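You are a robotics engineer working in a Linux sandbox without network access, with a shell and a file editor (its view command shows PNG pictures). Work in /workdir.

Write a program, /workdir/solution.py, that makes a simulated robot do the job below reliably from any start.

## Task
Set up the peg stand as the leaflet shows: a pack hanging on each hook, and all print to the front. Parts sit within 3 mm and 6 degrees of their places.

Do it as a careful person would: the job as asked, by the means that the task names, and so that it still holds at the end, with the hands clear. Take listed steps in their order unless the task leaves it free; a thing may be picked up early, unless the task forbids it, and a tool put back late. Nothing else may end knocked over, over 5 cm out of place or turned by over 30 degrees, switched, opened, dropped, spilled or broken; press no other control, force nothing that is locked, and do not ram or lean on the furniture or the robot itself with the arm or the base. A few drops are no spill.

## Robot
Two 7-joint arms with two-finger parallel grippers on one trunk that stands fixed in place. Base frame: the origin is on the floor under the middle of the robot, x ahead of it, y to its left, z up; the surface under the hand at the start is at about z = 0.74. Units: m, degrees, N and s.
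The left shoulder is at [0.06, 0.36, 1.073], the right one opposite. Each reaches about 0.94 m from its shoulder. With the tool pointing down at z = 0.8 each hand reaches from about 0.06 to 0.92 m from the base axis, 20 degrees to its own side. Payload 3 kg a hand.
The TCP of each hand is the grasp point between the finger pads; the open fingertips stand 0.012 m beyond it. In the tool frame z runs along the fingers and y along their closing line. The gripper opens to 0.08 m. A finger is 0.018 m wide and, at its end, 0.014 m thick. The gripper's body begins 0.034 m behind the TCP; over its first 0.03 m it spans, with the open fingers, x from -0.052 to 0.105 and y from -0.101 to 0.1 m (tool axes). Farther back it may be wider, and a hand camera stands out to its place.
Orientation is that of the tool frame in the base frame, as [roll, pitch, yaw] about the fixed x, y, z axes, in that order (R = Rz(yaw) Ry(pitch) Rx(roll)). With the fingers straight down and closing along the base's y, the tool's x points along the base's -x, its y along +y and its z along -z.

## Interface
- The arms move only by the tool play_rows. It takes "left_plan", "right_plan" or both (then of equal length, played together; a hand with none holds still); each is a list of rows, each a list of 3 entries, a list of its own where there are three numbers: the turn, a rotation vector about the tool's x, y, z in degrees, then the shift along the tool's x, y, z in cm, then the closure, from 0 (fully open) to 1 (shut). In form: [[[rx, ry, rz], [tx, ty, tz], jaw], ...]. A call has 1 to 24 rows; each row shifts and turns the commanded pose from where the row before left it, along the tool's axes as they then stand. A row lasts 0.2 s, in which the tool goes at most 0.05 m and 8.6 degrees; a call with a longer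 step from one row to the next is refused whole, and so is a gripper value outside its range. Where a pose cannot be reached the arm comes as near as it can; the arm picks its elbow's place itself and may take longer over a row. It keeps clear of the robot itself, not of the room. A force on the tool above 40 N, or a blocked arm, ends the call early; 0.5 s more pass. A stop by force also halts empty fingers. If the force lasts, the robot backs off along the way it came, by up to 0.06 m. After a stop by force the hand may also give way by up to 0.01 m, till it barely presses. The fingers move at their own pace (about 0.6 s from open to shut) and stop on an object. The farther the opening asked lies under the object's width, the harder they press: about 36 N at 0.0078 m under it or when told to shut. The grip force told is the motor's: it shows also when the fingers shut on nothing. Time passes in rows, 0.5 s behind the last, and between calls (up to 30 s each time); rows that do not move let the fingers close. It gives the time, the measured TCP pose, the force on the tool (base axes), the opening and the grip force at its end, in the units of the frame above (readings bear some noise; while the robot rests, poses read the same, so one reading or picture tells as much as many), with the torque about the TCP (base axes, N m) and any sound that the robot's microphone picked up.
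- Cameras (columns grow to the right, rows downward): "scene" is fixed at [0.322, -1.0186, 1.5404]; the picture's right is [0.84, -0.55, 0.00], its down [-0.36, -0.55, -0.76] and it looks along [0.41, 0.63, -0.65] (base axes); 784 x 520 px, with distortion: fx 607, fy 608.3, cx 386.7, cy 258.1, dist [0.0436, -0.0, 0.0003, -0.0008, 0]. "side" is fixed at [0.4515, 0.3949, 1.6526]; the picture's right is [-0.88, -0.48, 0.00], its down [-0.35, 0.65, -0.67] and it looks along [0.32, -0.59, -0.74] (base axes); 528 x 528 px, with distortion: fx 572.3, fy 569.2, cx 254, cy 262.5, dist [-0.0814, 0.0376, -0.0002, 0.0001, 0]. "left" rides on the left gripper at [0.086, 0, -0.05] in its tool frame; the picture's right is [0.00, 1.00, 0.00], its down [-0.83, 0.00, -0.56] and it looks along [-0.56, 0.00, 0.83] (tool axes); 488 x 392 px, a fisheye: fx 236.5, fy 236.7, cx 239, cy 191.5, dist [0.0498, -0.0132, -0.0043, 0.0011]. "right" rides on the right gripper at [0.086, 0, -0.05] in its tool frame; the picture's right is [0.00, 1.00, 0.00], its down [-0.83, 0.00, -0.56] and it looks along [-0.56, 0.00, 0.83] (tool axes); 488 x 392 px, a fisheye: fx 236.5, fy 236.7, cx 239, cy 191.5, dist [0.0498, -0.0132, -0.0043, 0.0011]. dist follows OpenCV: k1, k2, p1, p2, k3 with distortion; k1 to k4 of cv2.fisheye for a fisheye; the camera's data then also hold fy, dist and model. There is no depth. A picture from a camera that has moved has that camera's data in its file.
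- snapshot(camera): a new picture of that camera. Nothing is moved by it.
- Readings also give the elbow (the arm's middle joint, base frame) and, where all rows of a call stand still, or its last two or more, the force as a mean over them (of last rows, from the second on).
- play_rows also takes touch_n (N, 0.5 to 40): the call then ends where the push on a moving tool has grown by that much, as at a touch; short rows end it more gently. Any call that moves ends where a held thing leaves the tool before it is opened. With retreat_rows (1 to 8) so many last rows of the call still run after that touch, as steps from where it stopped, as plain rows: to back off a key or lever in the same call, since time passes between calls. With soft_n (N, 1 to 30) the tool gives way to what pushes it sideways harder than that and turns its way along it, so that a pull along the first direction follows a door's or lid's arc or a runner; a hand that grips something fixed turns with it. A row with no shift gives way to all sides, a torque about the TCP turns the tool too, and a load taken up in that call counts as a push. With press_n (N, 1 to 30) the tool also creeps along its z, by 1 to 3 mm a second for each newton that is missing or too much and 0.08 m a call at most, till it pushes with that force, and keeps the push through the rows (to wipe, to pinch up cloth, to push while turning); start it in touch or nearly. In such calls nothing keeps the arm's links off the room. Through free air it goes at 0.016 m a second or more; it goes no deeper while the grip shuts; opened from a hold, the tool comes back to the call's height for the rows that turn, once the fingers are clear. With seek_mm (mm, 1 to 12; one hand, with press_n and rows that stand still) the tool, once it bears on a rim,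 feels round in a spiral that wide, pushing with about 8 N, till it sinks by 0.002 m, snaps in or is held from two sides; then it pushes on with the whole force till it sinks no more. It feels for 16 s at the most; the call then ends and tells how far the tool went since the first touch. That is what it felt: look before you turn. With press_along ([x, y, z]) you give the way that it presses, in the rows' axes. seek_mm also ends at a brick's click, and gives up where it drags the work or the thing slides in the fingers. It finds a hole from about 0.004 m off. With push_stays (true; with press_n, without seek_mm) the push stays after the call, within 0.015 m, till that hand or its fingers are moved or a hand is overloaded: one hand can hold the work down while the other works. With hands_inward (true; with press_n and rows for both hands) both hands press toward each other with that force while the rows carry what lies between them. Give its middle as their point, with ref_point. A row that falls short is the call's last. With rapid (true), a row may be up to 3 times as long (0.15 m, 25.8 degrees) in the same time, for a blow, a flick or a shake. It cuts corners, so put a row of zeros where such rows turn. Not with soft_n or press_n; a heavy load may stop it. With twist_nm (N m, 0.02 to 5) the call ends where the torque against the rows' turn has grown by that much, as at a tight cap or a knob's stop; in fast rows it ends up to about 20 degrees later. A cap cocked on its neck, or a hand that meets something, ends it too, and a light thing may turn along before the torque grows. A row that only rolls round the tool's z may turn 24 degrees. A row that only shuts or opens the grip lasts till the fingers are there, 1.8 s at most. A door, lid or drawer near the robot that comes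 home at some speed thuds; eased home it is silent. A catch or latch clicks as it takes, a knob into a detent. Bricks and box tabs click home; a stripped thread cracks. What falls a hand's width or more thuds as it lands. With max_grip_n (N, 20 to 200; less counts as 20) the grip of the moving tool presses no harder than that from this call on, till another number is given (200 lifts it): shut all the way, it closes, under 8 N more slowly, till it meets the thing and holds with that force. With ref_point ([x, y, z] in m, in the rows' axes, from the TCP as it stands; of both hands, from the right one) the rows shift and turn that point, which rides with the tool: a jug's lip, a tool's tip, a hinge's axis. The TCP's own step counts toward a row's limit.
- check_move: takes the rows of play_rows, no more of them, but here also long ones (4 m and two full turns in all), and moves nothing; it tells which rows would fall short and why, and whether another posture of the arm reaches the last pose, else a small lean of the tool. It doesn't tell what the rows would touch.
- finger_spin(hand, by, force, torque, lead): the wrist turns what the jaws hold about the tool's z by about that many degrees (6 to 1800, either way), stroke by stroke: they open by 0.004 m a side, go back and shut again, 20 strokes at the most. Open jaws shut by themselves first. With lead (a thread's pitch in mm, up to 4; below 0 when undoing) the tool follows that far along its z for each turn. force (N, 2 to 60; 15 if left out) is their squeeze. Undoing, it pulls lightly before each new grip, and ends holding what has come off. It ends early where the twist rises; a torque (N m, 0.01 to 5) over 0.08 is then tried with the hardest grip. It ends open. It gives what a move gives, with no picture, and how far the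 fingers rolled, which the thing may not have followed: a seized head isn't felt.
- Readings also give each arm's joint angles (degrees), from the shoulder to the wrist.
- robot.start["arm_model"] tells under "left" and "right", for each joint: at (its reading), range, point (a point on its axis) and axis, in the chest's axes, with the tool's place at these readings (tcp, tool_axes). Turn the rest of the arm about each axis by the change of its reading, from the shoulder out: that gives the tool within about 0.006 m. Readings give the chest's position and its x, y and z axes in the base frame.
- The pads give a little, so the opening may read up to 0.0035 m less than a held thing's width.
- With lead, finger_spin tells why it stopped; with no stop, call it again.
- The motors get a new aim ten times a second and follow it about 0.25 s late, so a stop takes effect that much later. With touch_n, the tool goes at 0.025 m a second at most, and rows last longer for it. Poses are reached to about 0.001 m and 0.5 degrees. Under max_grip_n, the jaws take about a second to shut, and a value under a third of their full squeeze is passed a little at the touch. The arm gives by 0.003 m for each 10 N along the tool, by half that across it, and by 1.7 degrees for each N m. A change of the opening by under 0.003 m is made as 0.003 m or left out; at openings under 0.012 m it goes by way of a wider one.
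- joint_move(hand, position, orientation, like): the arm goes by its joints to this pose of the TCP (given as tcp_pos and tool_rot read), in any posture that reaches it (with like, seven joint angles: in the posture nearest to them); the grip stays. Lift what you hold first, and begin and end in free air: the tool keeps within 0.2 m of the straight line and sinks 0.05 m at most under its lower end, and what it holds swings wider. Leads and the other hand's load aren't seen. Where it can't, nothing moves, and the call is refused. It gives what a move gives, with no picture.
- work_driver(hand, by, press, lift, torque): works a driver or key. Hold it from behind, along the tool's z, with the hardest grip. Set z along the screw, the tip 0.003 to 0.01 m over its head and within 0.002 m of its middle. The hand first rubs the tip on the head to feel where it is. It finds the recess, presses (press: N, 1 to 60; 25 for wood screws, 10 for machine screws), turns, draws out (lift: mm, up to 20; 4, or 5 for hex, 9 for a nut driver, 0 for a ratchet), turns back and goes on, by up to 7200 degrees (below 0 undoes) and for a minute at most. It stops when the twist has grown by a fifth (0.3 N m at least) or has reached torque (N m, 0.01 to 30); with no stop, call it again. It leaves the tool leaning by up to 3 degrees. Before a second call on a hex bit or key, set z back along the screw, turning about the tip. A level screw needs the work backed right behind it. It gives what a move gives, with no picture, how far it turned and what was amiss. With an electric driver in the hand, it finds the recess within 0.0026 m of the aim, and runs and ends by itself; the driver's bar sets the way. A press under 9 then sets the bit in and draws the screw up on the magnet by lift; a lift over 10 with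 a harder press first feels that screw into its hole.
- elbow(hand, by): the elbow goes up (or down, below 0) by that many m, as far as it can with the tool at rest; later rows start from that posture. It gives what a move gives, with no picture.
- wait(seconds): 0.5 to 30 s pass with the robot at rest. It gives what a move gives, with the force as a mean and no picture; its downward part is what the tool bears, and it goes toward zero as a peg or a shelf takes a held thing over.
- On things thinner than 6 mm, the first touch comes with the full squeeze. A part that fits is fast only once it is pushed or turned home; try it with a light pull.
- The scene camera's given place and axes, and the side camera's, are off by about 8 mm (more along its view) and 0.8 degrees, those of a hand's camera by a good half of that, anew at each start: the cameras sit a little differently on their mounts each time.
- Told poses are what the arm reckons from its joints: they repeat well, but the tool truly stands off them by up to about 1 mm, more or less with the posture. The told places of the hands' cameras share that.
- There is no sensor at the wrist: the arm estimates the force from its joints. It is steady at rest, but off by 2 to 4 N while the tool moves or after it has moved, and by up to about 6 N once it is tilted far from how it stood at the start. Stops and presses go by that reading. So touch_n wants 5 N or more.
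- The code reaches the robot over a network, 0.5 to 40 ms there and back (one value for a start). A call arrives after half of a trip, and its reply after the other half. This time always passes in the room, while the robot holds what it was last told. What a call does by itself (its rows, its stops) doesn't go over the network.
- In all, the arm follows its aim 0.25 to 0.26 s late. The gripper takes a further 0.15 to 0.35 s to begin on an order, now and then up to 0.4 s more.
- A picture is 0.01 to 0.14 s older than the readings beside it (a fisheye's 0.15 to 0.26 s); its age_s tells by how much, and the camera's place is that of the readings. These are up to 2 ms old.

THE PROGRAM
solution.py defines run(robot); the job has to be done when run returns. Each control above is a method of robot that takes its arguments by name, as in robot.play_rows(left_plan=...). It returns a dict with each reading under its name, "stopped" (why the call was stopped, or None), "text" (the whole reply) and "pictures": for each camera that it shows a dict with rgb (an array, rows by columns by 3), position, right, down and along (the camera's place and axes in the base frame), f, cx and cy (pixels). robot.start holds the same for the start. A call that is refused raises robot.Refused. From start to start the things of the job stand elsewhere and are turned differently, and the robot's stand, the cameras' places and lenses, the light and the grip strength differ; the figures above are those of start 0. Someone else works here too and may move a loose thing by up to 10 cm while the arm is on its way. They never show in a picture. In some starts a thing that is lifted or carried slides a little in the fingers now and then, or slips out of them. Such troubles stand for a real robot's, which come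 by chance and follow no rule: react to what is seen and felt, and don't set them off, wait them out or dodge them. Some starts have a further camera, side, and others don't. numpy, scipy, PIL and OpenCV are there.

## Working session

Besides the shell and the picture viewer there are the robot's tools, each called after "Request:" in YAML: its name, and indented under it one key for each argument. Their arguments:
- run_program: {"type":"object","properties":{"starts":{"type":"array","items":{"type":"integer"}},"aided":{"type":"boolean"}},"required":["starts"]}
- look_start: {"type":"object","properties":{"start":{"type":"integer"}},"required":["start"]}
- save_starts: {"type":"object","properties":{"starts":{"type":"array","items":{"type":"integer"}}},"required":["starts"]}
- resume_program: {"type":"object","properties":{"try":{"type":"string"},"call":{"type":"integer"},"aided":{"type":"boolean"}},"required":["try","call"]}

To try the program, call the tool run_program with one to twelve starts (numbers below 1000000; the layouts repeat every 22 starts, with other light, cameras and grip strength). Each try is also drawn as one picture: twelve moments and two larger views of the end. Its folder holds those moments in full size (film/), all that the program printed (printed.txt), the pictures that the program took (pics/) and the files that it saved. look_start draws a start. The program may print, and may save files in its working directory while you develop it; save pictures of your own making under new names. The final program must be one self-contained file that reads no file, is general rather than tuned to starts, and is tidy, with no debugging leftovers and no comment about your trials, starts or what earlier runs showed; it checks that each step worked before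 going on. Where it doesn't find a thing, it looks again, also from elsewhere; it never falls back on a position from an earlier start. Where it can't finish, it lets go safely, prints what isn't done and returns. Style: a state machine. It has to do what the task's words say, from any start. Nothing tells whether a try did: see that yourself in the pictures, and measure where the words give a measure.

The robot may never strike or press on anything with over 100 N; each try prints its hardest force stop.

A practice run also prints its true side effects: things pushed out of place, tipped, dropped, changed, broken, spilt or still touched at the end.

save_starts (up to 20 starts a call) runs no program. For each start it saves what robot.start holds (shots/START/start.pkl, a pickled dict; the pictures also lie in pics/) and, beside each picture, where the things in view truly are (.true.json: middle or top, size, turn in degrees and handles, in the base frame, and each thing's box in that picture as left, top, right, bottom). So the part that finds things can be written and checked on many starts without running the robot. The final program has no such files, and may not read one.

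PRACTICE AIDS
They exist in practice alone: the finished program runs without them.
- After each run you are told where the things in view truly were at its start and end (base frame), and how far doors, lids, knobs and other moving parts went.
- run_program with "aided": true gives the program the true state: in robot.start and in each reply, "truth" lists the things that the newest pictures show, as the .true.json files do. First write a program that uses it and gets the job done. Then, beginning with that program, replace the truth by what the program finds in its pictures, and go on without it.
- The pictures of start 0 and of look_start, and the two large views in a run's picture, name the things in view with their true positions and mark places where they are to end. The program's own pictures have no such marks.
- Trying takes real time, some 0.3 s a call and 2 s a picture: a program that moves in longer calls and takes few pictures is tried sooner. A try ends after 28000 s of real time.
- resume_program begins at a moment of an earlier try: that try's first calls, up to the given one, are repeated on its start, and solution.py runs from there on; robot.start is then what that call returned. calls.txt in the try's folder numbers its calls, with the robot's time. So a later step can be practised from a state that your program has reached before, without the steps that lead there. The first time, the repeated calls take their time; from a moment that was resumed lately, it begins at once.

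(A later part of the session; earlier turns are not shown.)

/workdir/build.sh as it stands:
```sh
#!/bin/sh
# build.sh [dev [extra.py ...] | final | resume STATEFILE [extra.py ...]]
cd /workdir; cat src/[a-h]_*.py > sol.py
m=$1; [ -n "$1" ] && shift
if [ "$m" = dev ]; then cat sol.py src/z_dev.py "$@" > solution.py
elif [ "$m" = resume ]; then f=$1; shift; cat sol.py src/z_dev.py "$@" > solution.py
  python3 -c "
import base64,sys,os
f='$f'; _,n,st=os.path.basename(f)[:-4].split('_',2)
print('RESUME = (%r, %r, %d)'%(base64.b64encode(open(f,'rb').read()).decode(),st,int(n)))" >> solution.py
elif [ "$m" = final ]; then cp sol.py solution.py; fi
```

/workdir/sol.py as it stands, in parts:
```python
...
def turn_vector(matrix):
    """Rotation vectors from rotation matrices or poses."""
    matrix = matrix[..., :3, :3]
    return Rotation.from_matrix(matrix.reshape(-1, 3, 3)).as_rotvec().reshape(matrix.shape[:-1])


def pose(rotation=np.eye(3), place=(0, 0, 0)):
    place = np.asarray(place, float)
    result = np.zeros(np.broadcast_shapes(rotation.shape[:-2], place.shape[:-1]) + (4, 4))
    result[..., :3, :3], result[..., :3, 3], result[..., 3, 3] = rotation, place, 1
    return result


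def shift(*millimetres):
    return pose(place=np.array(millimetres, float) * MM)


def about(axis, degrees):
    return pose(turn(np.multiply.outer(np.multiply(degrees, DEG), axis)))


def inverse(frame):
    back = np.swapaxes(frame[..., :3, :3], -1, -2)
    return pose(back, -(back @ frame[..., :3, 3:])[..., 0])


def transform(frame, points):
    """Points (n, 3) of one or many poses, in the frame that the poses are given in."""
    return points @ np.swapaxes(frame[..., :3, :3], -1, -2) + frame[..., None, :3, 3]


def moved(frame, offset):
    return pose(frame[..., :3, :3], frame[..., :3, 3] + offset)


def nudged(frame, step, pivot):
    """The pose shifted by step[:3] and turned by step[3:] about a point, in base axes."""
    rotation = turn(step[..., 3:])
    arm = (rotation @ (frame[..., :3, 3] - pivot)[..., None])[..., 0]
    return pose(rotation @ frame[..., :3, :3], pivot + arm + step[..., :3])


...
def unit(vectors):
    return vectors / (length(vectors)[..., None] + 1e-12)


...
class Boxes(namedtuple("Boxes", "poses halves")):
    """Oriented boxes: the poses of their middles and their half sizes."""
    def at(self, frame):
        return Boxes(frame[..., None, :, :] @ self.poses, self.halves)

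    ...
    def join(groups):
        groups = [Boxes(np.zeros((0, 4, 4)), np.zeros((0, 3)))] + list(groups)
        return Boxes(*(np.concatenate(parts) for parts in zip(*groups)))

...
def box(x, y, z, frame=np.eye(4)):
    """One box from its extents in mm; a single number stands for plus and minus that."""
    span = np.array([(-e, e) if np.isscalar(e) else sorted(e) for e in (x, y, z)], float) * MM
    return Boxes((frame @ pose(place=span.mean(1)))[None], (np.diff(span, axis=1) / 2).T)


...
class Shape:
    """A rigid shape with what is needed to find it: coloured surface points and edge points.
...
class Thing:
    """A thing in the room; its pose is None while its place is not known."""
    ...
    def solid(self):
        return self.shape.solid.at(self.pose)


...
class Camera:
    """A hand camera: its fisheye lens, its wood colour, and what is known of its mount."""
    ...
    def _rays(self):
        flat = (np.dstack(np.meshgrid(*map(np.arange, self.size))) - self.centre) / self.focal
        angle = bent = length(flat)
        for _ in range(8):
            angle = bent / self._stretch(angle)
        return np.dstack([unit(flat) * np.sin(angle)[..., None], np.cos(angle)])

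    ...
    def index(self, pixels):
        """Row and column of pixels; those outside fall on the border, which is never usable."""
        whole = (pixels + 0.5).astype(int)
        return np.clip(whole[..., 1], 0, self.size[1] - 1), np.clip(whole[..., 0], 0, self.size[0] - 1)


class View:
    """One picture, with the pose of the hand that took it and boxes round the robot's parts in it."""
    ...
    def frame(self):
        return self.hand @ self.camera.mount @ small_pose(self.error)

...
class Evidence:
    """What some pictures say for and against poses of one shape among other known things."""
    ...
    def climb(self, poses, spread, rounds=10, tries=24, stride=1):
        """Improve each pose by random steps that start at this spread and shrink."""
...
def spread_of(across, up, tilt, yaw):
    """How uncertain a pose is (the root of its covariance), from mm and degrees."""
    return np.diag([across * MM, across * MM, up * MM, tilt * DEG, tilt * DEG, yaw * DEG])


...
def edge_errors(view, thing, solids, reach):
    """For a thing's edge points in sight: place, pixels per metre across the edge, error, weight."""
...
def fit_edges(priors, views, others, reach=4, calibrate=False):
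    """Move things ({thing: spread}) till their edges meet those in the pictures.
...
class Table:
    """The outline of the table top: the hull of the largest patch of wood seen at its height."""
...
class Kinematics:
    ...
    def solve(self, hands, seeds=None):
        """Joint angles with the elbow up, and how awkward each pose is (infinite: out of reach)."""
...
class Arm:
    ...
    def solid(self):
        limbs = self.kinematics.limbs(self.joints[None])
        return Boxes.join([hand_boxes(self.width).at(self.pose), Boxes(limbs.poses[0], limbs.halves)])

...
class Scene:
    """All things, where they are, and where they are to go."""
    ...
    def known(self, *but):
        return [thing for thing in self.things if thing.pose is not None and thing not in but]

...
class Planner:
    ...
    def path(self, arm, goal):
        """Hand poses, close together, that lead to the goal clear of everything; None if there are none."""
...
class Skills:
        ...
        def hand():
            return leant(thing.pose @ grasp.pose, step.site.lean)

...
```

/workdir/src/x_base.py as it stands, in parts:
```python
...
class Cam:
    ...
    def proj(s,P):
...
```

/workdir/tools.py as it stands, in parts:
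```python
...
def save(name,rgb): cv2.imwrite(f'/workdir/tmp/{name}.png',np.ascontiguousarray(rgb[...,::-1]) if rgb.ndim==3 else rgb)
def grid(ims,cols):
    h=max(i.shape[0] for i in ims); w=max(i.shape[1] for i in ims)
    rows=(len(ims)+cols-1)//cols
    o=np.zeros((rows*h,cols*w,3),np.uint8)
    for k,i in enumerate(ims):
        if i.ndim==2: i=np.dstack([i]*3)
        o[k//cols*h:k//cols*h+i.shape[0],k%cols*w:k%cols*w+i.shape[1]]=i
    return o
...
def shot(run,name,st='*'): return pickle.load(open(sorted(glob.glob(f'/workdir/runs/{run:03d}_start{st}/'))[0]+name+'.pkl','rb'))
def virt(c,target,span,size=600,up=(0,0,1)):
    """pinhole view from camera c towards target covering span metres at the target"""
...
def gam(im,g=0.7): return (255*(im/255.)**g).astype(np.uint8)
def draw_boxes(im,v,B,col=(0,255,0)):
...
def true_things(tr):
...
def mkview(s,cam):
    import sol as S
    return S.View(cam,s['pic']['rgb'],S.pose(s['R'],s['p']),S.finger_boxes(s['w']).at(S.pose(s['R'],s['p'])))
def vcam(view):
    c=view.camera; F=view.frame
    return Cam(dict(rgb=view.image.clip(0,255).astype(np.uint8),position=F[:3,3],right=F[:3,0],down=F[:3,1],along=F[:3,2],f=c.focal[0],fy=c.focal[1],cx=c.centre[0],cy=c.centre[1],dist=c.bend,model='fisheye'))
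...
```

```bash
cd /workdir && ls runs/011_start10 | head -80 | tr '\n' ' '; echo; sed -n '1,30p;90,125p' runs/011_start10/log.txt | sed 's/np.float64//g' | cut -c1-200
```

```text
calls.txt film film.png log.txt pics printed.txt solution.py state_0028_choose.bin state_0028_plan.bin state_0046_plan.bin state_0108_choose.bin state_0108_plan.bin state_0126_recover.bin state_0129_recover.bin state_0131_recover.bin state_0133_recover.bin state_0135_recover.bin state_0137_recover.bin state_0139_recover.bin state_0141_recover.bin state_0143_recover.bin state_0145_recover.bin state_0147_recover.bin state_0149_recover.bin v001.pkl v002.pkl v003.pkl v004.pkl v005.pkl v006.pkl v007.pkl v008.pkl v009.pkl v010.pkl v011.pkl v012.pkl v013.pkl v014.pkl v015.pkl v016.pkl v017.pkl v018.pkl v019.pkl v020.pkl v021.pkl v022.pkl v023.pkl v024.pkl v025.pkl v026.pkl v027.pkl v028.pkl v029.pkl v030.pkl v031.pkl v032.pkl v033.pkl v034.pkl v035.pkl v036.pkl v037.pkl v038.pkl v039.pkl v040.pkl v041.pkl v042.pkl v043.pkl v044.pkl 
   0.0 #0 SURVEY None cpu 0
  35.0 #28    find frame [1, 2, 3, 4, 5] [(1.72), (1.72), (1.72)] (0.8041 -0.2508 0.7380)[-0.5 -0.2  0.2] ERR [ 3.7  0.  -2.2] yaw 0.2 tilt 0.5/0
  35.0 #28    measure frame [1, 2, 3, 4, 5] met 0.79 moved [-4.   0.9 -0.1 -0.   0.  -0.3] ERR [-0.   0.5 -0. ] yaw -0.1 tilt 0.0/0
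  35.0 #28    measure frame [6, 7, 8] met 0.81 moved [-0.1 -0.  -0.   0.  -0.   0. ] ERR [-0.2  0.4 -0.1] yaw -0.0 tilt 0.0/0
  35.0 #28    find leaflet [1, 2, 3, 4, 5, 6, 7, 8] [(1.51), (1.51), (1.51)] (0.8854 -0.6413 0.7416)[-0.1 -0.1  9.3] 
  35.0 #28    find full holder [1, 2, 3, 4, 5, 6, 7, 8] [(1.01)] (0.8456 0.0807 0.7392)[-0.  -0.2 -0.2] 
  35.0 #28    find rack [1, 2, 3, 4, 5, 6, 7, 8] [(0.96), (0.96), (0.96)] (0.7097 0.0505 0.7397)[-0.   0.1 -0.1] 
  35.0 #28    find red pack [1, 2, 3, 4, 5, 6, 7, 8] [(1.2), (1.21)] (0.6311 -0.4961 0.7406)[-0.1  0.  50.3] ERR [-0.9 -0.1  0.6] yaw -0.7 tilt 0.1/0
  35.0 #28    find blue pack [1, 2, 3, 4, 5, 6, 7, 8] [(1.57), (1.57)] (0.5640 -0.2152 0.7407)[  -0.    -0.3 -175.7] ERR [0.3 0.8 0.7] yaw -0.7 tilt 0.3/0
  35.0 #28    find yellow pack [1, 2, 3, 4, 5, 6, 7, 8] [(1.33), (1.32), (1.33)] (0.5785 -0.4220 0.7406)[ 0.1 -0.3 86.2] ERR [-0.4  0.7  0.6] yaw -0.8 tilt 0.3/0
  35.0 #28    find hook [1, 2, 3, 4, 5, 6, 7, 8] [(1.18), (1.44), (1.45)] (0.7095 -0.0150 0.7899)[-0.   0.  -0.3] ERR [-0.5  0.1 -0.1] yaw -0.3 tilt 0.0/1
  35.0 #28    find hook [1, 2, 3, 4, 5, 6, 7, 8] [(1.23), (1.45), (1.43)] (0.7094 0.1150 0.7899)[-0.   0.1 -1.5] ERR [-0.6  0.8 -0.1] yaw -1.5 tilt 0.1/1
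  35.0 #28    find hook [1, 2, 3, 4, 5, 6, 7, 8] [(1.42), (1.04)] (0.7097 0.0501 0.7899)[ 0.  0. -1.] ERR [-0.3  0.6 -0. ] yaw -1.0 tilt 0.0/1
  35.0 #28 CHOOSE None cpu 12
  35.0 #28 PLAN ('hook', 2) cpu 12
  35.0 #28    route origin lean0 right x[ 0 -4 20] from[ 0 34 94] cam[ 0 -9  3] | bar lean0 right 
  35.0 #28 PICK ('hook', 2) cpu 12
  49.9 #29    move left 16 (0.4200 0.3300 1.1000)[-180.    0. -180.] [ 0.7  0.3  0.9  0.1 -0.1 -0.2] q [ 17 -36 -11 147  -7  68  10]
  51.8 #30    jaws right 0.024 {} -> 0.0241 F [-2.6 -0.7 -1.2]
  57.3 #31    move right 21 (0.7095 0.0011 0.8662)[180.  -20.  -90.3] [ 0.1 -0.5 -1.2 -0.2 -0.  -0. ] q [ 24  60  17  56 -32  80 -46]
  58.8 #33    follow hook [9] True [(1.63), (1.63)] moved [-0.6  0.1  0.3  0.  -0.   0.7] ERR [-1.1 -0.2  0.2] yaw 0.4 tilt 0.0/1
  61.8 #35    feel right False left [ 0.5  0.3 -0.3 -0.2  0.   0.1] F [-1.9 -2.3  0.3]
  62.5 #37    follow hook [10] True [(1.43), (1.53)] moved [ 0.   0.1  0.2  0.1 -0.1 -0.9] ERR [-1.1  0.3  0.4] yaw -0.5 tilt 0.2/1
  65.1 #39    feel right False left [ 0.3  0.6 -0.8  0.  -0.2 -0. ] F [-1.3 -0.9  0.6]
  65.8 #41    follow hook [11] True [(1.05), (1.16)] moved [-0.4  0.7 -0.4  0.2 -0.   0.1] ERR [-1.4  1.   0. ] yaw -0.4 tilt 0.3/1
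  68.5 #43    jaws right 0 {'max_grip_n': 200} -> 0.0064 F [ 0.8 -1.7 -0.4]
  71.0 #44    feel right False left [ 0.1  0.4 -0.6  0.3  0.2 -0.1] F [-1.2 -0.2  1.8]
  71.7 #46    follow hook [12] True [(1.12), (1.07)] moved [-1.1  0.6 -0.2 -0.9 -0.3  0.2] ERR [-1.5  0.9  0.6] yaw -0.3 tilt 0.6/1
  71.7 #46 PLAN ('hook', 2) cpu 13
  71.7 #46    route bar lean0 right 
 129.4 #102    measure frame [26] met 0.67 moved [-0.4 -0.2 -0.6 -0.2  0.1 -0. ] ERR [-0.6  0.1  1.6] yaw -0.0 tilt 0.2/0
 133.5 #103    move right 8 (0.7611 -0.3269 0.9916)[-180.   10.  160.] [-0.2  0.4 -0.3 -0.1 -0.2 -0.2] q [ 2 26  1 97 -6 48 27]
 138.2 #106    move right 9 (0.7834 -0.3282 0.9947)[180. -10. -80.] [ 0.2 -0.3 -1.1 -0.2  0.1  0.1] q [ -8  36  17  79 -22  67 -85]
 138.9 #108    measure frame [27, 28] met 0.70 moved [ 0.2  0.2 -0.7  0.1  0.1 -0.1] ERR [-0.3  0.3  0.9] yaw -0.1 tilt 0.1/0
 138.9 #108    follow hook [27, 28] True [(1.27), (1.28)] moved [-0.2  0.9 -3.7  0.5  0.2 -0.1] ERR [-0.8  0.2  0.2] yaw 0.4 tilt 0.4/0
 138.9 #108    measure hook [27, 28] met 0.63 moved [-0.1  0.   0.1  0.2  0.2  0.2] ERR [-1.   0.   0.4] yaw 0.7 tilt 0.6/0
 138.9 #108    measure frame [27, 28] met 0.70 moved [ 0. -0. -0. -0.  0. -0.] ERR [-0.3  0.3  0.9] yaw -0.1 tilt 0.1/0
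 138.9 #108 CHOOSE ('hook', 2) cpu 17
 138.9 #108 PLAN ('hook', 1) cpu 17
 138.9 #108    route origin lean0 right x[ 0  2 20] from[  0 -50  87] cam[0 9 5] | bar lean0 right 
 138.9 #108 PICK ('hook', 1) cpu 17
 140.8 #109    jaws right 0.024 {} -> 0.0244 F [ 0. -1. -1.]
 148.8 #111    move right 18 (0.7092 0.0218 0.8623)[-180.  -30.   89.] [-0.1  0.3  0.2 -0.2 -0.2  0.3] q [18 46 11 86 31 38 93]
 149.6 #113    follow hook [29] True [(1.43), (1.44)] moved [ 0.5 -1.2  0.2 -0.1 -0.1 -0.2] ERR [ 0.2 -0.5  0.1] yaw -1.2 tilt 0.1/1
 152.8 #115    feel right False left [-0.3  0.5  0.  -0.2 -0.1  0. ] F [-2.7 -1.1 -0.5]
 153.5 #117    follow hook [30] True [(1.25), (1.23)] moved [ 0.1 -0.2  0.3  0.2  0.2  0.4] ERR [ 0.3 -0.9  0.5] yaw -0.9 tilt 0.2/1
 156.1 #119    feel right False left [-0.4  0.3  0.6 -0.   0.   0.2] F [-2.4  1.5 -1.1]
 156.8 #121    follow hook [31] True [(0.66), (0.65)] moved [-0.1  0.4 -0.  -0.1 -0.1  0.4] ERR [ 0.2 -0.7  0.4] yaw -0.4 tilt 0.1/1
 159.5 #123    jaws right 0 {'max_grip_n': 200} -> 0.0064 F [-1.5 -0.2 -0.1]
 162.0 #124    feel right False left [-0.4  0.6 -0.2  0.1  0.1  0.2] F [-2.2 -1.2 -0.4]
 162.7 #126    follow hook [32] False [(0.28), (0.31)] moved [0. 0. 0. 0. 0. 0.] ERR [-0.2 -1.4  0.1] yaw -0.2 tilt 0.2/0
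 162.7 #126    follow hook [32] False [(0.29), (0.31)] moved [0. 0. 0. 0. 0. 0.] ERR [-0.2 -1.4  0.1] yaw -0.2 tilt 0.2/0
 162.7 #126 TROUBLE the hook can't be made out in the hand
 162.7 #126 RECOVER ('hook', 1) cpu 18
 165.2 #127    feel right False left [-0.4  0.3 -0.2  0.  -0.   0. ] F [-3.3 -1.5 -1.9]
 165.9 #129    follow hook [33] False [(0.43), (0.44)] moved [0. 0. 0. 0. 0. 0.] ERR [ 0.4 -1.   0. ] yaw -0.2 tilt 0.2/0
 165.9 #129    follow hook [33] False [(0.43), (0.48)] moved [0. 0. 0. 0. 0. 0.] ERR [ 0.4 -1.   0. ] yaw -0.2 tilt 0.2/0
 165.9 #129 TROUBLE the hook can't be made out in the hand
 165.9 #129 RECOVER ('hook', 1) cpu 19
 166.9 #131    follow hook [34] False [(0.46), (0.45)] moved [0. 0. 0. 0. 0. 0.] ERR [ 0.4 -1.  -0.1] yaw -0.2 tilt 0.2/0
 166.9 #131    follow hook [34] False [(0.46), (0.46)] moved [0. 0. 0. 0. 0. 0.] ERR [ 0.4 -1.  -0.1] yaw -0.2 tilt 0.2/0
 166.9 #131 TROUBLE the hook can't be made out in the hand
 166.9 #131 RECOVER ('hook', 1) cpu 19
 168.0 #133    follow hook [35] False [(0.49), (0.47)] moved [0. 0. 0. 0. 0. 0.] ERR [ 0.4 -1.   0. ] yaw -0.2 tilt 0.2/0
 168.0 #133    follow hook [35] False [(0.49), (0.48)] moved [0. 0. 0. 0. 0. 0.] ERR [ 0.4 -1.   0. ] yaw -0.2 tilt 0.2/0
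 168.0 #133 TROUBLE the hook can't be made out in the hand
```

```bash
cd /workdir && cat >> tools.py <<'E'
# ---- dev-build views
_cams={}
def rundir(run,st='*'): return sorted(glob.glob(f'/workdir/runs/{run:03d}_start{st}/'))[0]
def lv(run,n,st='*'):
    """(view, scene, record) of a saved view"""
    import sol as S, math
    d=pickle.load(open(rundir(run,st)+'v%03d.pkl'%n,'rb'))
    key=(run,st,d['side'])
    if key not in _cams:
        c=S.Camera.__new__(S.Camera); c.focal,c.centre,c.bend,c.told_mount,c.wood=d['focal'],d['centre'],d['bend'],d['told'],d['wood']
        c.size=d['rgb'].shape[1::-1]; c.rays=c._rays(); c.usable=(c.rays[...,2]>math.cos(60*S.DEG))&((c.rays@c.told_mount[2,:3])>0.26)
        c.mount_information=np.diag(np.array([4e-3,4e-3,7e-3]+[0.6*S.DEG]*3)**-2); _cams[key]=c
    c=_cams[key]; c.mount_error=d['mount_error']
    v=S.View(c,d['rgb'],d['hand'],S.Boxes(*d['parts'])); v.rgb=d['rgb']; v.n=n
    sc=S.Scene()
    for t,p in zip(sc.things,d['poses']): t.pose=p
    if d['margins'] is not None:
        t=sc.table=S.Table.__new__(S.Table); t.margins=d['margins']/200.
        t.grid=np.stack(np.meshgrid([S.TABLE_Z],np.arange(0.2,1.4,t.CELL),np.arange(-1.2,0.8,t.CELL),indexing="ij"),-1)[...,[1,2,0]]
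    return v,sc,d
def tshow(v,d,target,span=.09,size=450,g=1.0,lines=True):
    """close view with the true things (upright assumed) drawn"""
    c=vcam(v); c.rgb=v.rgb; w=virt(c,target,span,size,up=-c.R[:,1]); im=gam(w.rgb,g).copy()
    if lines:
        for n,s,T in true_things(d['truth']):
            if np.linalg.norm(T[:3,3]-target)<0.25 and n!='leaflet': draw_boxes(im,w,s.solid.at(T))
    return im
E
./build.sh; cat > tmp/a.py <<'E'
import sys; sys.path.insert(0,'/workdir')
from tools import *
import sol as S
ims=[]
for n in (9,11,12,15,31,32):
    v,sc,d=lv(11,n)
    hs=[T for nm,s,T in true_things(d['truth']) if nm=='hook']
    T=min(hs,key=lambda T:np.linalg.norm(T[:3,3]-v.hand[:3,3]))
    ims.append(tshow(v,d,(T@S.shift(-15,0,-5))[:3,3],.11,400,lines=False))
    print(n,[ (t['centre'],t['yaw'],t.get('tilt')) for t in d['truth'] if t['name']=='display hook'])
save('a',grid(ims,3))
E
python3 tmp/a.py
```

```text
9 [([0.68, 0.115, 0.785], -90.0, 1), ([0.68, 0.05, 0.785], -90.0, 1), ([0.68, -0.015, 0.785], -90.0, 1)]
11 [([0.68, 0.115, 0.785], -90.0, 1), ([0.68, 0.05, 0.785], -90.0, 1), ([0.68, -0.015, 0.785], -90.0, 1)]
12 [([0.68, 0.115, 0.785], -90.0, 1), ([0.68, 0.05, 0.785], -90.0, 1), ([0.679, -0.014, 0.82], -90.0, 1)]
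15 [([0.68, 0.115, 0.785], -90.0, 1), ([0.68, 0.05, 0.785], -90.0, 1), ([0.769, -0.337, 0.935], -90.0, 1)]
31 [([0.68, 0.115, 0.785], -90.0, 1), ([0.68, 0.05, 0.785], -90.0, 1), ([0.77, -0.335, 0.9], -91.0, 0)]
32 [([0.68, 0.115, 0.785], -90.0, 1), ([0.68, 0.051, 0.821], -90.0, 0), ([0.77, -0.335, 0.9], -91.0, 0)]
```

View /workdir/tmp/a.png

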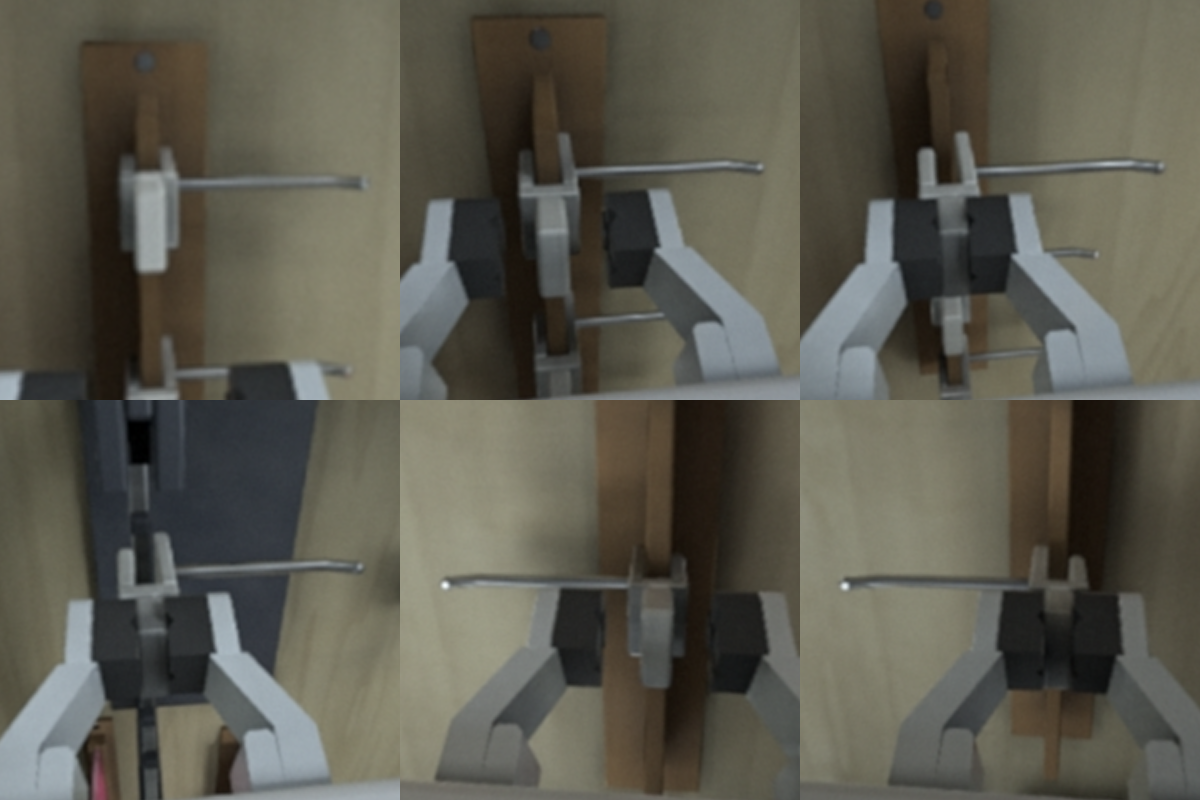

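```bash
cd /workdir && cat > tmp/a.py <<'E'
import sys; sys.path.insert(0,'/workdir')
from tools import *
import sol as S
ims=[]
def dots(im,w,v,thing,solids):
    p,g,e,wt=S.edge_errors(v,thing,solids,2)
    for q,ee,ww in zip(w.proj(p),e,wt):
        cv2.circle(im,tuple((q*16).astype(int)),28,(0,255,0) if abs(ee)<.5 and ww>.5 else (255,0,0) if ww>.5 else (0,0,255),-1,cv2.LINE_AA,4)
for n in (10,11,13,15,31,32):
    v,sc,d=lv(11,n)
    h=min(sc.hooks,key=lambda t:np.linalg.norm(t.pose[:3,3]-v.hand[:3,3]))
    met=S.fit_edges({h:S.FREE/2},[v],sc.known(),3)
    c=vcam(v); c.rgb=v.rgb; w=virt(c,(h.pose@S.shift(-6,0,-3))[:3,3],.05,480,up=-c.R[:,1]); im=(gam(w.rgb,.8)*1.4).clip(0,255).astype(np.uint8)
    dots(im,w,v,h,S.Boxes.join([t.solid for t in sc.known()]+[v.robot_parts]))
    ims.append(im); print(n,met[h],(S.inverse(v.hand)@h.pose)[:3,3]*1e3)
save('a',grid(ims,3))
E
python3 tmp/a.py
```

```text
10 0.632698951408877 [-7.36  0.03 39.09]
11 0.721104368871572 [-6.18  0.31 12.67]
13 0.6318588256835938 [-8.97  0.7  15.25]
15 0.5896281941731771 [-12.4    1.22  18.05]
31 0.621731915051424 [-8.61  1.06 14.08]
32 0.6253742454326259 [-13.19   1.3   17.51]
```

View /workdir/tmp/a.png

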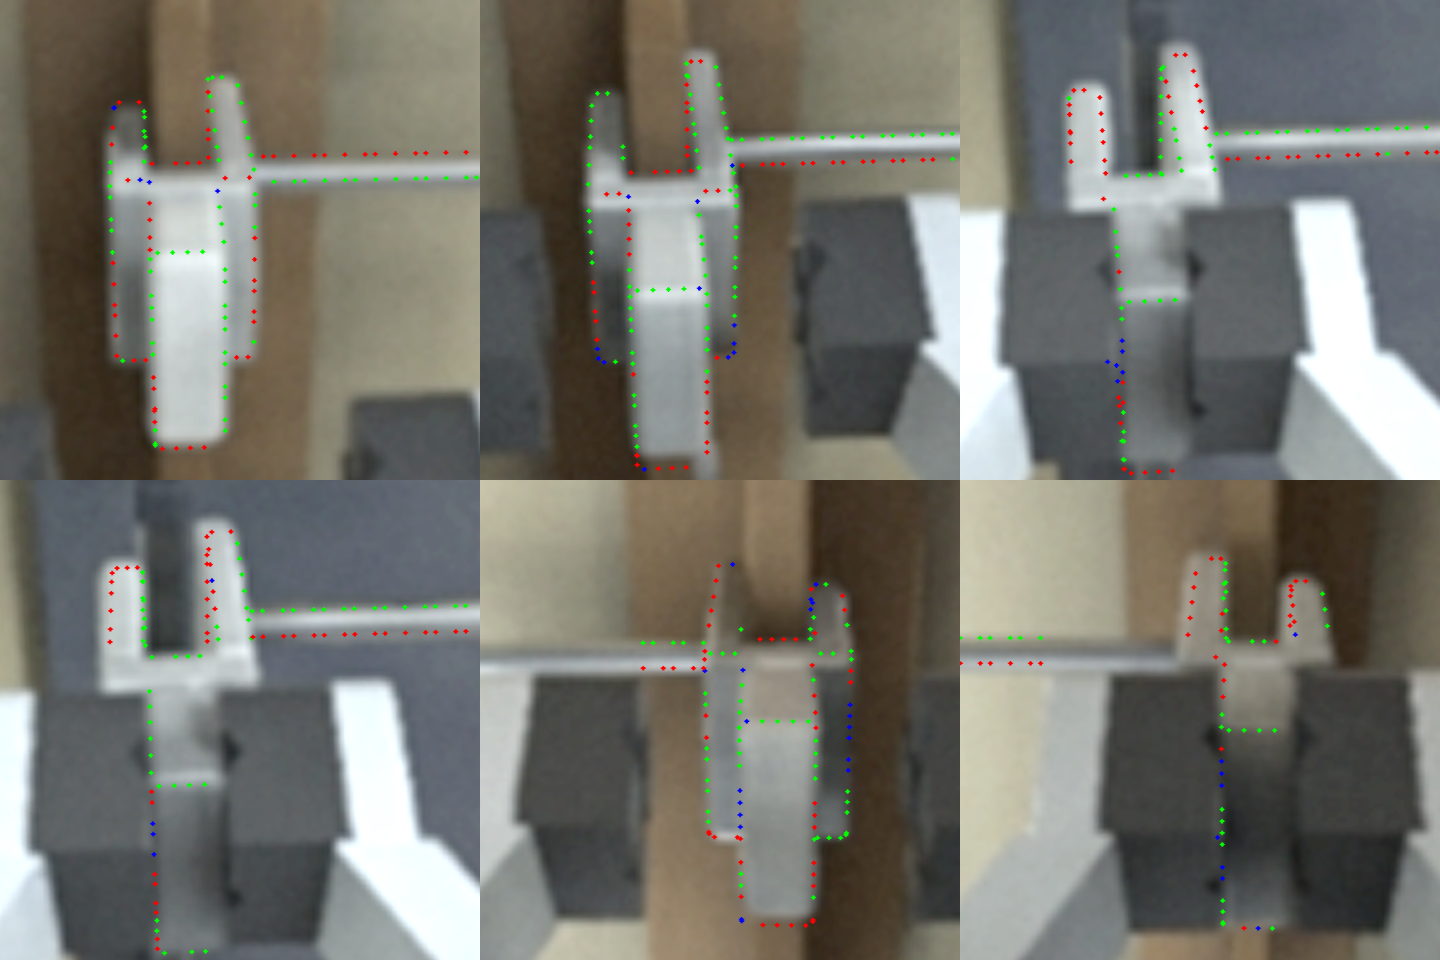

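```bash
cd /workdir && python3 - <<'E'
from tools import *
v,sc,d=lv(11,15)
for t in d['truth']: print({k:t[k] for k in t if k!='box'})
E
ls runs; ls runs/005_start*/ | head -40 | tr '\n' ' '; ls runs/007_start0/ | tr '\n' ' '
```

```text
{'name': 'display hook', 'centre': [0.68, 0.115, 0.785], 'size': [0.02, 0.075, 0.05], 'yaw': -90.0, 'tilt': 1, 'foot_top_z': [0.759, 0.81]}
{'name': 'pack of hair pins', 'centre': [0.632, -0.496, 0.793], 'size': [0.046, 0.02, 0.106], 'yaw': -39.0, 'tilt': 0, 'foot_top_z': [0.74, 0.846]}
{'name': 'display hook', 'centre': [0.68, 0.05, 0.785], 'size': [0.02, 0.075, 0.05], 'yaw': -90.0, 'tilt': 1, 'foot_top_z': [0.759, 0.81]}
{'name': 'pack of hair ties', 'centre': [0.564, -0.216, 0.793], 'size': [0.046, 0.02, 0.106], 'yaw': 95.0, 'tilt': 0, 'foot_top_z': [0.74, 0.846]}
{'name': 'display hook', 'centre': [0.769, -0.337, 0.935], 'size': [0.02, 0.075, 0.05], 'yaw': -90.0, 'tilt': 1, 'foot_top_z': [0.91, 0.961]}
{'name': 'pack of hair clips', 'centre': [0.579, -0.423, 0.793], 'size': [0.046, 0.02, 0.106], 'yaw': -3.0, 'tilt': 0, 'foot_top_z': [0.74, 0.846]}
{'name': 'header board', 'centre': [0.845, 0.08, 0.781], 'size': [0.28, 0.004, 0.07], 'yaw': -90.0, 'tilt': 0, 'foot_top_z': [0.746, 0.816]}
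{'name': 'peg stand frame', 'centre': [0.76, -0.25, 0.848], 'size': [0.3, 0.14, 0.216], 'yaw': -90.0, 'tilt': 0, 'foot_top_z': [0.74, 0.956]}
{'name': 'leaflet', 'centre': [0.982, -0.626, 0.873], 'size': [0.42, 0.193, 0.265], 'yaw': -81.0, 'tilt': 0, 'foot_top_z': [0.74, 1.005]}
003_start5
004_start10
005_start10
006_start10
006_start17
007_start0
007_start1
007_start11
007_start13
007_start2
007_start3
007_start4
007_start5
007_start6
007_start7
007_start8
007_start9
008_start22
008_start23
008_start24
008_start25
008_start26
008_start27
008_start28
008_start29
008_start30
008_start31
008_start32
009_start33
010_start33
011_start10
at0.pkl at1.pkl at2.pkl calls.txt film film.png held0.pkl held1.pkl held2.pkl in0.pkl in1.pkl in2.pkl lift0.pkl lift1.pkl lift2.pkl out0.pkl out1.pkl out2.pkl over0.pkl over1.pkl over2.pkl pdown.pkl pfront.pkl pheld.pkl pics plift.pkl pon.pkl pout.pkl pout0.pkl pout1.pkl pout2.pkl ppre.pkl pre0.pkl pre1.pkl pre2.pkl printed.txt solution.py calls.txt film film.png pics printed.txt s_clipsback.pkl s_clipsheld.pkl s_clipspre.pkl s_headback.pkl s_headheld.pkl s_hook0held.pkl s_hook0over.pkl s_hook1held.pkl s_hook1lost.pkl s_hook2held.pkl s_hook2over.pkl s_pinsback.pkl s_pinsheld.pkl s_pinspre.pkl s_tiesback.pkl s_tiesheld.pkl s_tiespre.pkl solution.py 
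```

```bash
cd /workdir && cat > t_hookfit.py <<'E'
from tools import *
import sol as S, itertools
MM=1e-3
names='ti to fi fo bi bo fl bl top tabtop hw tabw drop r knee tipx tipz'.split()
p0=dict(ti=-3.2,to=3.2,fi=-3.6,fo=-7.5,bi=3.6,bo=7.5,fl=-29,bl=-20,top=4,tabtop=20,hw=10,tabw=10,drop=-22,r=1.3,knee=-55,tipx=-66,tipz=-18.5)
def mk(p):
    return S.Shape([(S.box((p['ti'],p['to']),p['tabw'],(p['top'],p['tabtop'])),'white'),(S.box((p['fo'],p['bo']),p['hw'],(0,p['top'])),'white'),
      (S.box((p['fo'],p['fi']),p['hw'],(p['fl'],0)),'white'),(S.box((p['bi'],p['bo']),p['hw'],(p['bl'],0)),'white')],
      rods=[((p['fo'],0,p['drop']),(p['knee'],0,p['drop']),p['r']),((p['knee'],0,p['drop']),(p['tipx'],0,p['tipz']),p['r'])],rod_colour='label',spacing=1.2,points=60)
def bind(sh,p):
    """d edge point / d param, by which planes the point lies on"""
    P=sh.edge_points*1e3; J=np.zeros((len(P),3,len(names))); rod=sh.edge_radii!=0
    def on(ax,k,mask=True): J[:,ax,names.index(k)]=(abs(P[:,ax]-p[k])<1e-6)&~rod&mask
    tab=P[:,2]>p['top']+1e-6
    on(0,'ti',tab); on(0,'to',tab)
    for k in ('fi','fo','bi','bo'): on(0,k,~tab)
    for k in ('fl','bl','top','tabtop'): on(2,k)
    J[:,1,names.index('hw')]=np.sign(P[:,1])*(abs(abs(P[:,1])-p['hw'])<1e-6)*~tab*~rod
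    J[:,1,names.index('tabw')]=np.sign(P[:,1])*(abs(abs(P[:,1])-p['tabw'])<1e-6)*tab*~rod
    t=np.clip((P[:,0]-p['knee'])/(p['tipx']-p['knee']),0,1)
    J[:,2,names.index('drop')]=rod*(1-t); J[:,2,names.index('tipz')]=rod*t
    J[:,0,names.index('knee')]=rod*(1-t)*(t>0)
    return J*1e-3
obs=[]
def add(v,tr,others):
    for t in tr:
        if t['name']!='display hook': continue
        T=S.moved(S.about(S.Z,t['yaw']+90),np.array(t['centre']))@S.shift(30,0,5)
        if np.linalg.norm(T[:3,3]-v.frame[:3,3])<0.19 and t.get('tilt',0)<=1: obs.append([v,T,T.copy(),others])
for n in list(range(9,20))+list(range(25,36)):
    v,sc,d=lv(11,n); add(v,d['truth'],[t.solid for t in sc.known(*sc.hooks)])
cam=None
for run,st,nm in [(5,'10',a+b) for a in 'pre at held lift over in out'.split() for b in '012']+[(7,s,'s_hook%d%s'%(k,a)) for s in ('1','2','4','5') for k in range(3) for a in('held','over')]:
    try: s=shot(run,nm,st)
    except Exception: continue
    if 'pic' not in s: continue
    cam=S.Camera(s['pic'],S.pose(s['R'],s['p'])); v=mkview(s,cam); v.cal=False
    add(v,s['truth'],[sh.solid.at(T) for n_,sh,T in true_things(s['truth']) if n_=='frame'])
print(len(obs))
p=dict(p0)
for it,reach in enumerate((3,3,2,2,1.5,1.5,1.5)):
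    sh=mk(p); JP=bind(sh,p); H=np.eye(len(names))*.3; g=np.zeros(len(names)); keep=[]
    for o in obs:
        v,T0,T,others=o; th=S.Thing('h',sh); th.pose=T; cal=getattr(v,'cal',True)
        if it==0:
            if not cal: th.pose=S.Evidence(S.HOOK,[v],[]).climb(T[None],S.spread_of(3,3,1,1),tries=60)[0]
            S.fit_edges({th:S.spread_of(1.5,1.5,1,1)},[v],[],4); T=o[2]=th.pose
            if not cal: T0=o[1]=T.copy()
        pts,gn,e,w=S.edge_errors(v,th,S.Boxes.join(others+[th.solid,v.robot_parts]),reach)
        if len(pts)<30: continue
        loc=S.transform(S.inverse(T),pts); idx=np.linalg.norm(loc[:,None]-sh.edge_points[None],axis=2).argmin(1)
        Jp=np.einsum('ni,nik->nk',gn@T[:3,:3],JP[idx]); off=loc-sh.edge_points[idx]
        Jp[:,names.index('r')]=((gn@T[:3,:3])*S.unit(off)).sum(1)*1e-3*(sh.edge_radii[idx]!=0)
        Jx=np.hstack([gn,np.cross(pts-th.middle,gn)]); w=w/(1+(e/(reach/3))**2)/.6**2
        K=np.diag(np.array([1e-3 if cal else 4e-3]*3+[.012]*3)**-2.); r=np.r_[T[:3,3]-T0[:3,3],S.turn_vector(T@S.inverse(T0))]
        A=(Jx.T*w)@Jx+K; B=(Jx.T*w)@Jp; bx=(Jx.T*w)@e-K@r
        H+=(Jp.T*w)@Jp-B.T@np.linalg.solve(A,B); g+=(Jp.T*w)@e-B.T@np.linalg.solve(A,bx); keep.append((o,A,B,bx,th,np.mean(abs(e)<.5)))
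    dp=np.linalg.solve(H,g)
    for o,A,B,bx,th,_ in keep: o[2]=S.nudged(o[2],np.linalg.solve(A,bx-B@dp),th.middle)
    for k,x in zip(names,dp): p[k]+=x
    print(len(keep),'%.2f'%np.mean([k[-1] for k in keep]),' '.join('%s %.2f'%kv for kv in p.items()))
print(np.sqrt(np.diag(np.linalg.inv(H))))
E
time python3 t_hookfit.py
```

```text
112
112 0.51 ti -3.39 to 3.09 fi -3.90 fo -7.44 bi 3.16 bo 7.33 fl -29.05 bl -19.18 top 4.36 tabtop 19.92 hw 9.89 tabw 9.80 drop -21.78 r 1.25 knee -55.30 tipx -66.00 tipz -18.40
112 0.53 ti -3.35 to 3.16 fi -3.93 fo -7.31 bi 3.08 bo 7.40 fl -29.30 bl -19.01 top 4.57 tabtop 19.88 hw 9.88 tabw 9.74 drop -21.80 r 1.22 knee -55.50 tipx -66.00 tipz -18.49
112 0.55 ti -3.31 to 3.21 fi -3.92 fo -7.25 bi 3.06 bo 7.44 fl -29.44 bl -18.98 top 4.68 tabtop 19.84 hw 9.89 tabw 9.73 drop -21.81 r 1.21 knee -55.60 tipx -66.00 tipz -18.51
112 0.56 ti -3.27 to 3.26 fi -3.89 fo -7.18 bi 3.07 bo 7.46 fl -29.54 bl -18.98 top 4.75 tabtop 19.82 hw 9.90 tabw 9.72 drop -21.79 r 1.20 knee -55.68 tipx -66.00 tipz -18.50
112 0.57 ti -3.26 to 3.27 fi -3.87 fo -7.16 bi 3.07 bo 7.49 fl -29.58 bl -18.92 top 4.79 tabtop 19.81 hw 9.91 tabw 9.72 drop -21.77 r 1.19 knee -55.83 tipx -66.00 tipz -18.48
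112 0.58 ti -3.27 to 3.29 fi -3.85 fo -7.13 bi 3.07 bo 7.51 fl -29.62 bl -18.93 top 4.81 tabtop 19.79 hw 9.91 tabw 9.72 drop -21.75 r 1.17 knee -55.95 tipx -66.00 tipz -18.48
112 0.58 ti -3.27 to 3.30 fi -3.83 fo -7.11 bi 3.08 bo 7.52 fl -29.63 bl -18.93 top 4.83 tabtop 19.78 hw 9.91 tabw 9.72 drop -21.71 r 1.16 knee -55.98 tipx -66.00 tipz -18.46
[0.17 0.17 0.17 0.17 0.17 0.17 0.09 0.15 0.05 0.06 0.02 0.02 0.08 0.01 0.24 1.83 0.12]
real	0m11.448s
user	0m11.040s
sys	0m0.452s
```

```bash
cd /workdir && cat src/x_t4.py | head -30; for s in 0 3 7 8; do echo "== $s"; cut -c1-170 runs/007_start$s/printed.txt | head -40; done
```

```text
def run(robot):
    L,A=Arm(robot,'left'),Arm(robot,'right')
    L.move([0.45,0.45,1.08])
    def view(c,R,name):
        A.move(np.array(c)-R@CAM_P,R,hold=2,step=0.05); A.snap(name)
    view([0.50,0.05,1.10],tool(15,0),'v0')
    view([0.70,-0.05,1.16],tool(-70,0),'v1')
    view([0.46,-0.30,1.12],tool(0,-5),'v2')
    view([0.48,-0.62,1.10],tool(-5,-5),'v3')
    view([0.72,-0.75,1.14],tool(75,0),'v4')
    A.move([0.7,-0.4,1.08],tool(130,10))
    view([0.80,-0.22,1.17],tool(180,25),'v5')
    A.move([0.6,-0.3,1.08],tool(90,10))
    A.move([0.6,-0.3,1.08],tool(0,0))
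    def lview(c,R,name):
        L.move(np.array(c)-R@CAM_P,R,hold=2,step=0.05); L.snap(name)
    A.move([0.5,-0.45,1.08])
    lview([0.5,0.1,1.1],tool(-15,0),'l0')
    lview([0.7,0.3,1.12],tool(-75,5),'l1')
    lview([0.6,-0.1,1.12],tool(20,0),'l2')
== 0
hook0held t None w 0.019 (array([-29.,   1., -29.]), [0.68, -0.064, 0.785], -90.0, 1)
hook0over t None w 0.019 (array([-29.,  -0., -32.]), [0.77, -0.385, 0.939], -90.0, 3)
depth [ 0.  -0.3  3. ]
hook1held t None w 0.019 (array([-27.,   0., -29.]), [0.68, 0.0, 0.785], -90.0, 1)
STOP 31.5 right [ 0.7022 -0.0014  0.8841] 0.0 stopped in row 1 (right hand): the held thing left the tool; the commanded pose is now the measured one []
hook1lost t None w 0.0 (array([-22.,  66., -99.]), [0.68, 0.065, 0.785], -90.0, 1)
hook2held t None w 0.019 (array([-29.,   0., -29.]), [0.68, 0.065, 0.785], -90.0, 1)
hook2over t None w 0.019 (array([-29.,   0., -29.]), [0.77, -0.215, 0.942], -90.0, 0)
depth [0.  0.4 0.6]
pinspre t None w 0.0721 (array([ -0.,   0., -89.]), [0.715, -0.726, 0.793], 155.0, 0)
pinsheld t None w 0.0449 (array([  0.,   1., -27.]), [0.716, -0.726, 0.793], 155.0, 0)
pinsback t None w 0.0449 (array([  0.,   0., -26.]), [0.715, -0.727, 0.825], 155.0, 1)
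tiespre t None w 0.0721 (array([  1.,   0., -88.]), [0.612, -0.349, 0.793], 72.0, 0)
tiesheld t None w 0.0449 (array([ -1.,   0., -26.]), [0.611, -0.349, 0.793], 72.0, 0)
tiesback t None w 0.0449 (array([  0.,   0., -26.]), [0.612, -0.349, 0.825], 72.0, 0)
clipspre t None w 0.0721 (array([  0.,  -0., -88.]), [0.688, -0.574, 0.793], 31.0, 0)
clipsheld t None w 0.0449 (array([  0.,  -0., -26.]), [0.688, -0.574, 0.793], 31.0, 0)
clipsback t None w 0.0449 (array([  1.,   0., -26.]), [0.688, -0.574, 0.824], 31.0, 1)
headheld t None w 0.0041 (array([   0., -128.,  -29.]), [0.845, 0.03, 0.781], -90.0, 0)
headback t None w 0.0041 (array([   0., -128.,  -29.]), [0.845, 0.03, 0.832], -90.0, 0)
== 3
hook0held t None w 0.0191 (array([-29.,   0., -29.]), [0.68, -0.015, 0.785], -90.0, 1)
hook0over t None w 0.0191 (array([-28.,  -0., -34.]), [0.771, -0.336, 0.937], -90.0, 2)
depth [-0.2 -0.7  4.3]
hook1held t None w 0.0191 (array([-29.,  -0., -29.]), [0.68, 0.05, 0.785], -90.0, 1)
hook1over t None w 0.0191 (array([-29.,  -1., -29.]), [0.77, -0.25, 0.942], -90.0, 1)
depth [-0.1 -0.1  0.6]
hook2held t None w 0.0191 (array([-29.,   0., -30.]), [0.68, 0.116, 0.785], -90.0, 1)
hook2over t None w 0.0191 (array([-30.,   0., -30.]), [0.769, -0.164, 0.941], -90.0, 1)
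depth [-0.6 -0.4  5.7]
pinspre t None w 0.072 (array([  2.,  -2., -87.]), [0.646, -0.611, 0.793], 96.0, 0)
pinsheld t None w 0.0451 (array([  1.,  -0., -24.]), [0.646, -0.61, 0.793], 96.0, 0)
pinsback t None w 0.0451 (array([  1.,  -0., -24.]), [0.646, -0.611, 0.825], 96.0, 0)
tiespre t None w 0.072 (array([  0.,  -2., -87.]), [0.71, -0.507, 0.793], -129.0, 0)
tiesheld t None w 0.0451 (array([ -0.,  -0., -25.]), [0.71, -0.506, 0.793], -129.0, 1)
STOP 96.6 right [ 0.6438 -0.4829  0.9141] 0.0446 stopped in row 5 (right hand): the force on the tool passed its limit at 40 N (the readings are from after the stop); the
tiesback t None w 0.0446 (array([ -2.,   1., -19.]), [0.642, -0.482, 0.895], -129.0, 10)
clipspre t None w 0.0715 (array([ -1.,   1., -87.]), [0.587, -0.475, 0.793], -23.0, 0)
clipsheld t None w 0.0451 (array([ -0.,   0., -25.]), [0.588, -0.475, 0.793], -23.0, 0)
clipsback t None w 0.0451 (array([  0.,   0., -26.]), [0.588, -0.475, 0.824], -23.0, 0)
headheld t None w 0.0039 (array([   0., -128.,  -29.]), [0.845, 0.08, 0.781], -90.0, 0)
headback t None w 0.0039 (array([  -0., -128.,  -30.]), [0.844, 0.08, 0.831], -90.0, 0)
== 7
hook0held t None w 0.0189 (array([-29.,  -1., -29.]), [0.68, -0.016, 0.785], -90.0, 1)
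hook0over t None w 0.0189 (array([-29.,  -1., -29.]), [0.769, -0.336, 0.942], -90.0, 1)
depth [0.  0.5 0.7]
hook1held t None w 0.0189 (array([-28.,  -1., -29.]), [0.68, 0.048, 0.785], -90.0, 1)
hook1over t None w 0.0189 (array([-28.,  -1., -29.]), [0.769, -0.252, 0.941], -90.0, 1)
depth [ 0.  -0.5 10.6]
hook2held t None w 0.0189 (array([-28.,  -1., -29.]), [0.68, 0.113, 0.785], -90.0, 1)
hook2over t None w 0.0189 (array([-28.,  -1., -35.]), [0.769, -0.167, 0.936], -90.0, 3)
depth [-0.3 -0.9 24.3]
pinspre t None w 0.0719 (array([  1.,  -0., -87.]), [0.817, -0.567, 0.793], -58.0, 0)
pinsheld t None w 0.0451 (array([  1.,  -0., -25.]), [0.816, -0.567, 0.793], -58.0, 1)
pinsback t None w 0.0451 (array([  1.,   0., -24.]), [0.817, -0.567, 0.827], -58.0, 2)
tiespre t None w 0.0722 (array([  0.,  -1., -87.]), [0.692, -0.638, 0.793], -70.0, 0)
tiesheld t None w 0.0451 (array([  0.,   0., -25.]), [0.692, -0.637, 0.793], -70.0, 0)
tiesback t None w 0.0451 (array([ -1.,   0., -25.]), [0.692, -0.637, 0.825], -70.0, 0)
clipspre t None w 0.0722 (array([  59.,  -25., -129.]), [0.778, -0.55, 0.75], -113.0, 90)
MOVED [ 0.719 -0.525  0.793]
clipspre t None w 0.0722 (array([   0.,    0., -129.]), [0.778, -0.55, 0.75], -113.0, 90)
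clipsheld t None w 0.0009 (array([ -0.,   0., -68.]), [0.778, -0.55, 0.75], -113.0, 90)
clipsback t None w 0.0009 (array([   1.,    0., -200.]), [0.778, -0.55, 0.75], -113.0, 90)
headheld t None w 0.004 (array([   0., -128.,  -29.]), [0.845, 0.08, 0.781], -90.0, 0)
STOP 132.2 left [0.749  0.2201 1.0294] 0.0 stopped in row 7 (left hand): the held thing left the tool; the commanded pose is now the measured one []
headback t None w 0.0 (array([ -93., -113., -115.]), [0.751, 0.094, 0.746], -89.0, 84)
== 8
hook0held t None w 0.0192 (array([-28.,  -1., -29.]), [0.68, 0.085, 0.785], -90.0, 1)
hook0over t None w 0.0192 (array([-28.,  -1., -30.]), [0.769, -0.235, 0.941], -90.0, 0)
depth [-0.6  0.6  6.5]
hook1held t None w 0.0192 (array([-28.,  -1., -29.]), [0.68, 0.149, 0.785], -90.0, 1)
hook1over t None w 0.0192 (array([-28.,  -0., -29.]), [0.769, -0.151, 0.942], -90.0, 0)
depth [-0.7  0.1 12.3]
hook2held t None w 0.0192 (array([-28.,  -1., -29.]), [0.68, 0.214, 0.785], -90.0, 1)
hook2over t None w 0.0192 (array([-29.,  -0., -29.]), [0.769, -0.066, 0.942], -90.0, 0)
depth [-0.7 -0.   8.3]
pinspre t None w 0.0722 (array([ -1.,   1., -88.]), [0.804, -0.52, 0.793], -131.0, 0)
pinsheld t None w 0.045 (array([ -1.,   1., -26.]), [0.804, -0.52, 0.793], -131.0, 0)
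pinsback t None w 0.045 (array([ -1.,   1., -26.]), [0.804, -0.52, 0.826], -131.0, 0)
tiespre t None w 0.0719 (array([  2.,   0., -88.]), [0.616, -0.091, 0.793], -146.0, 0)
tiesheld t None w 0.045 (array([  0.,   0., -26.]), [0.615, -0.092, 0.793], -146.0, 0)
STOP 99.3 right [ 0.5497 -0.4512  0.9703] 0.0251 stopped in row 10 (right hand): the held thing left the tool; the commanded pose is now the measured one ['heard: thud']
tiesback t None w 0.0251 (array([  79.,   94., -207.]), [0.629, -0.357, 0.763], -143.0, 90)
headheld t None w 0.004 (array([   1., -128.,  -29.]), [0.845, 0.18, 0.781], -90.0, 0)
headback t None w 0.0047 (array([  -8., -116.,  -56.]), [0.836, 0.191, 0.805], -94.0, 13)
```

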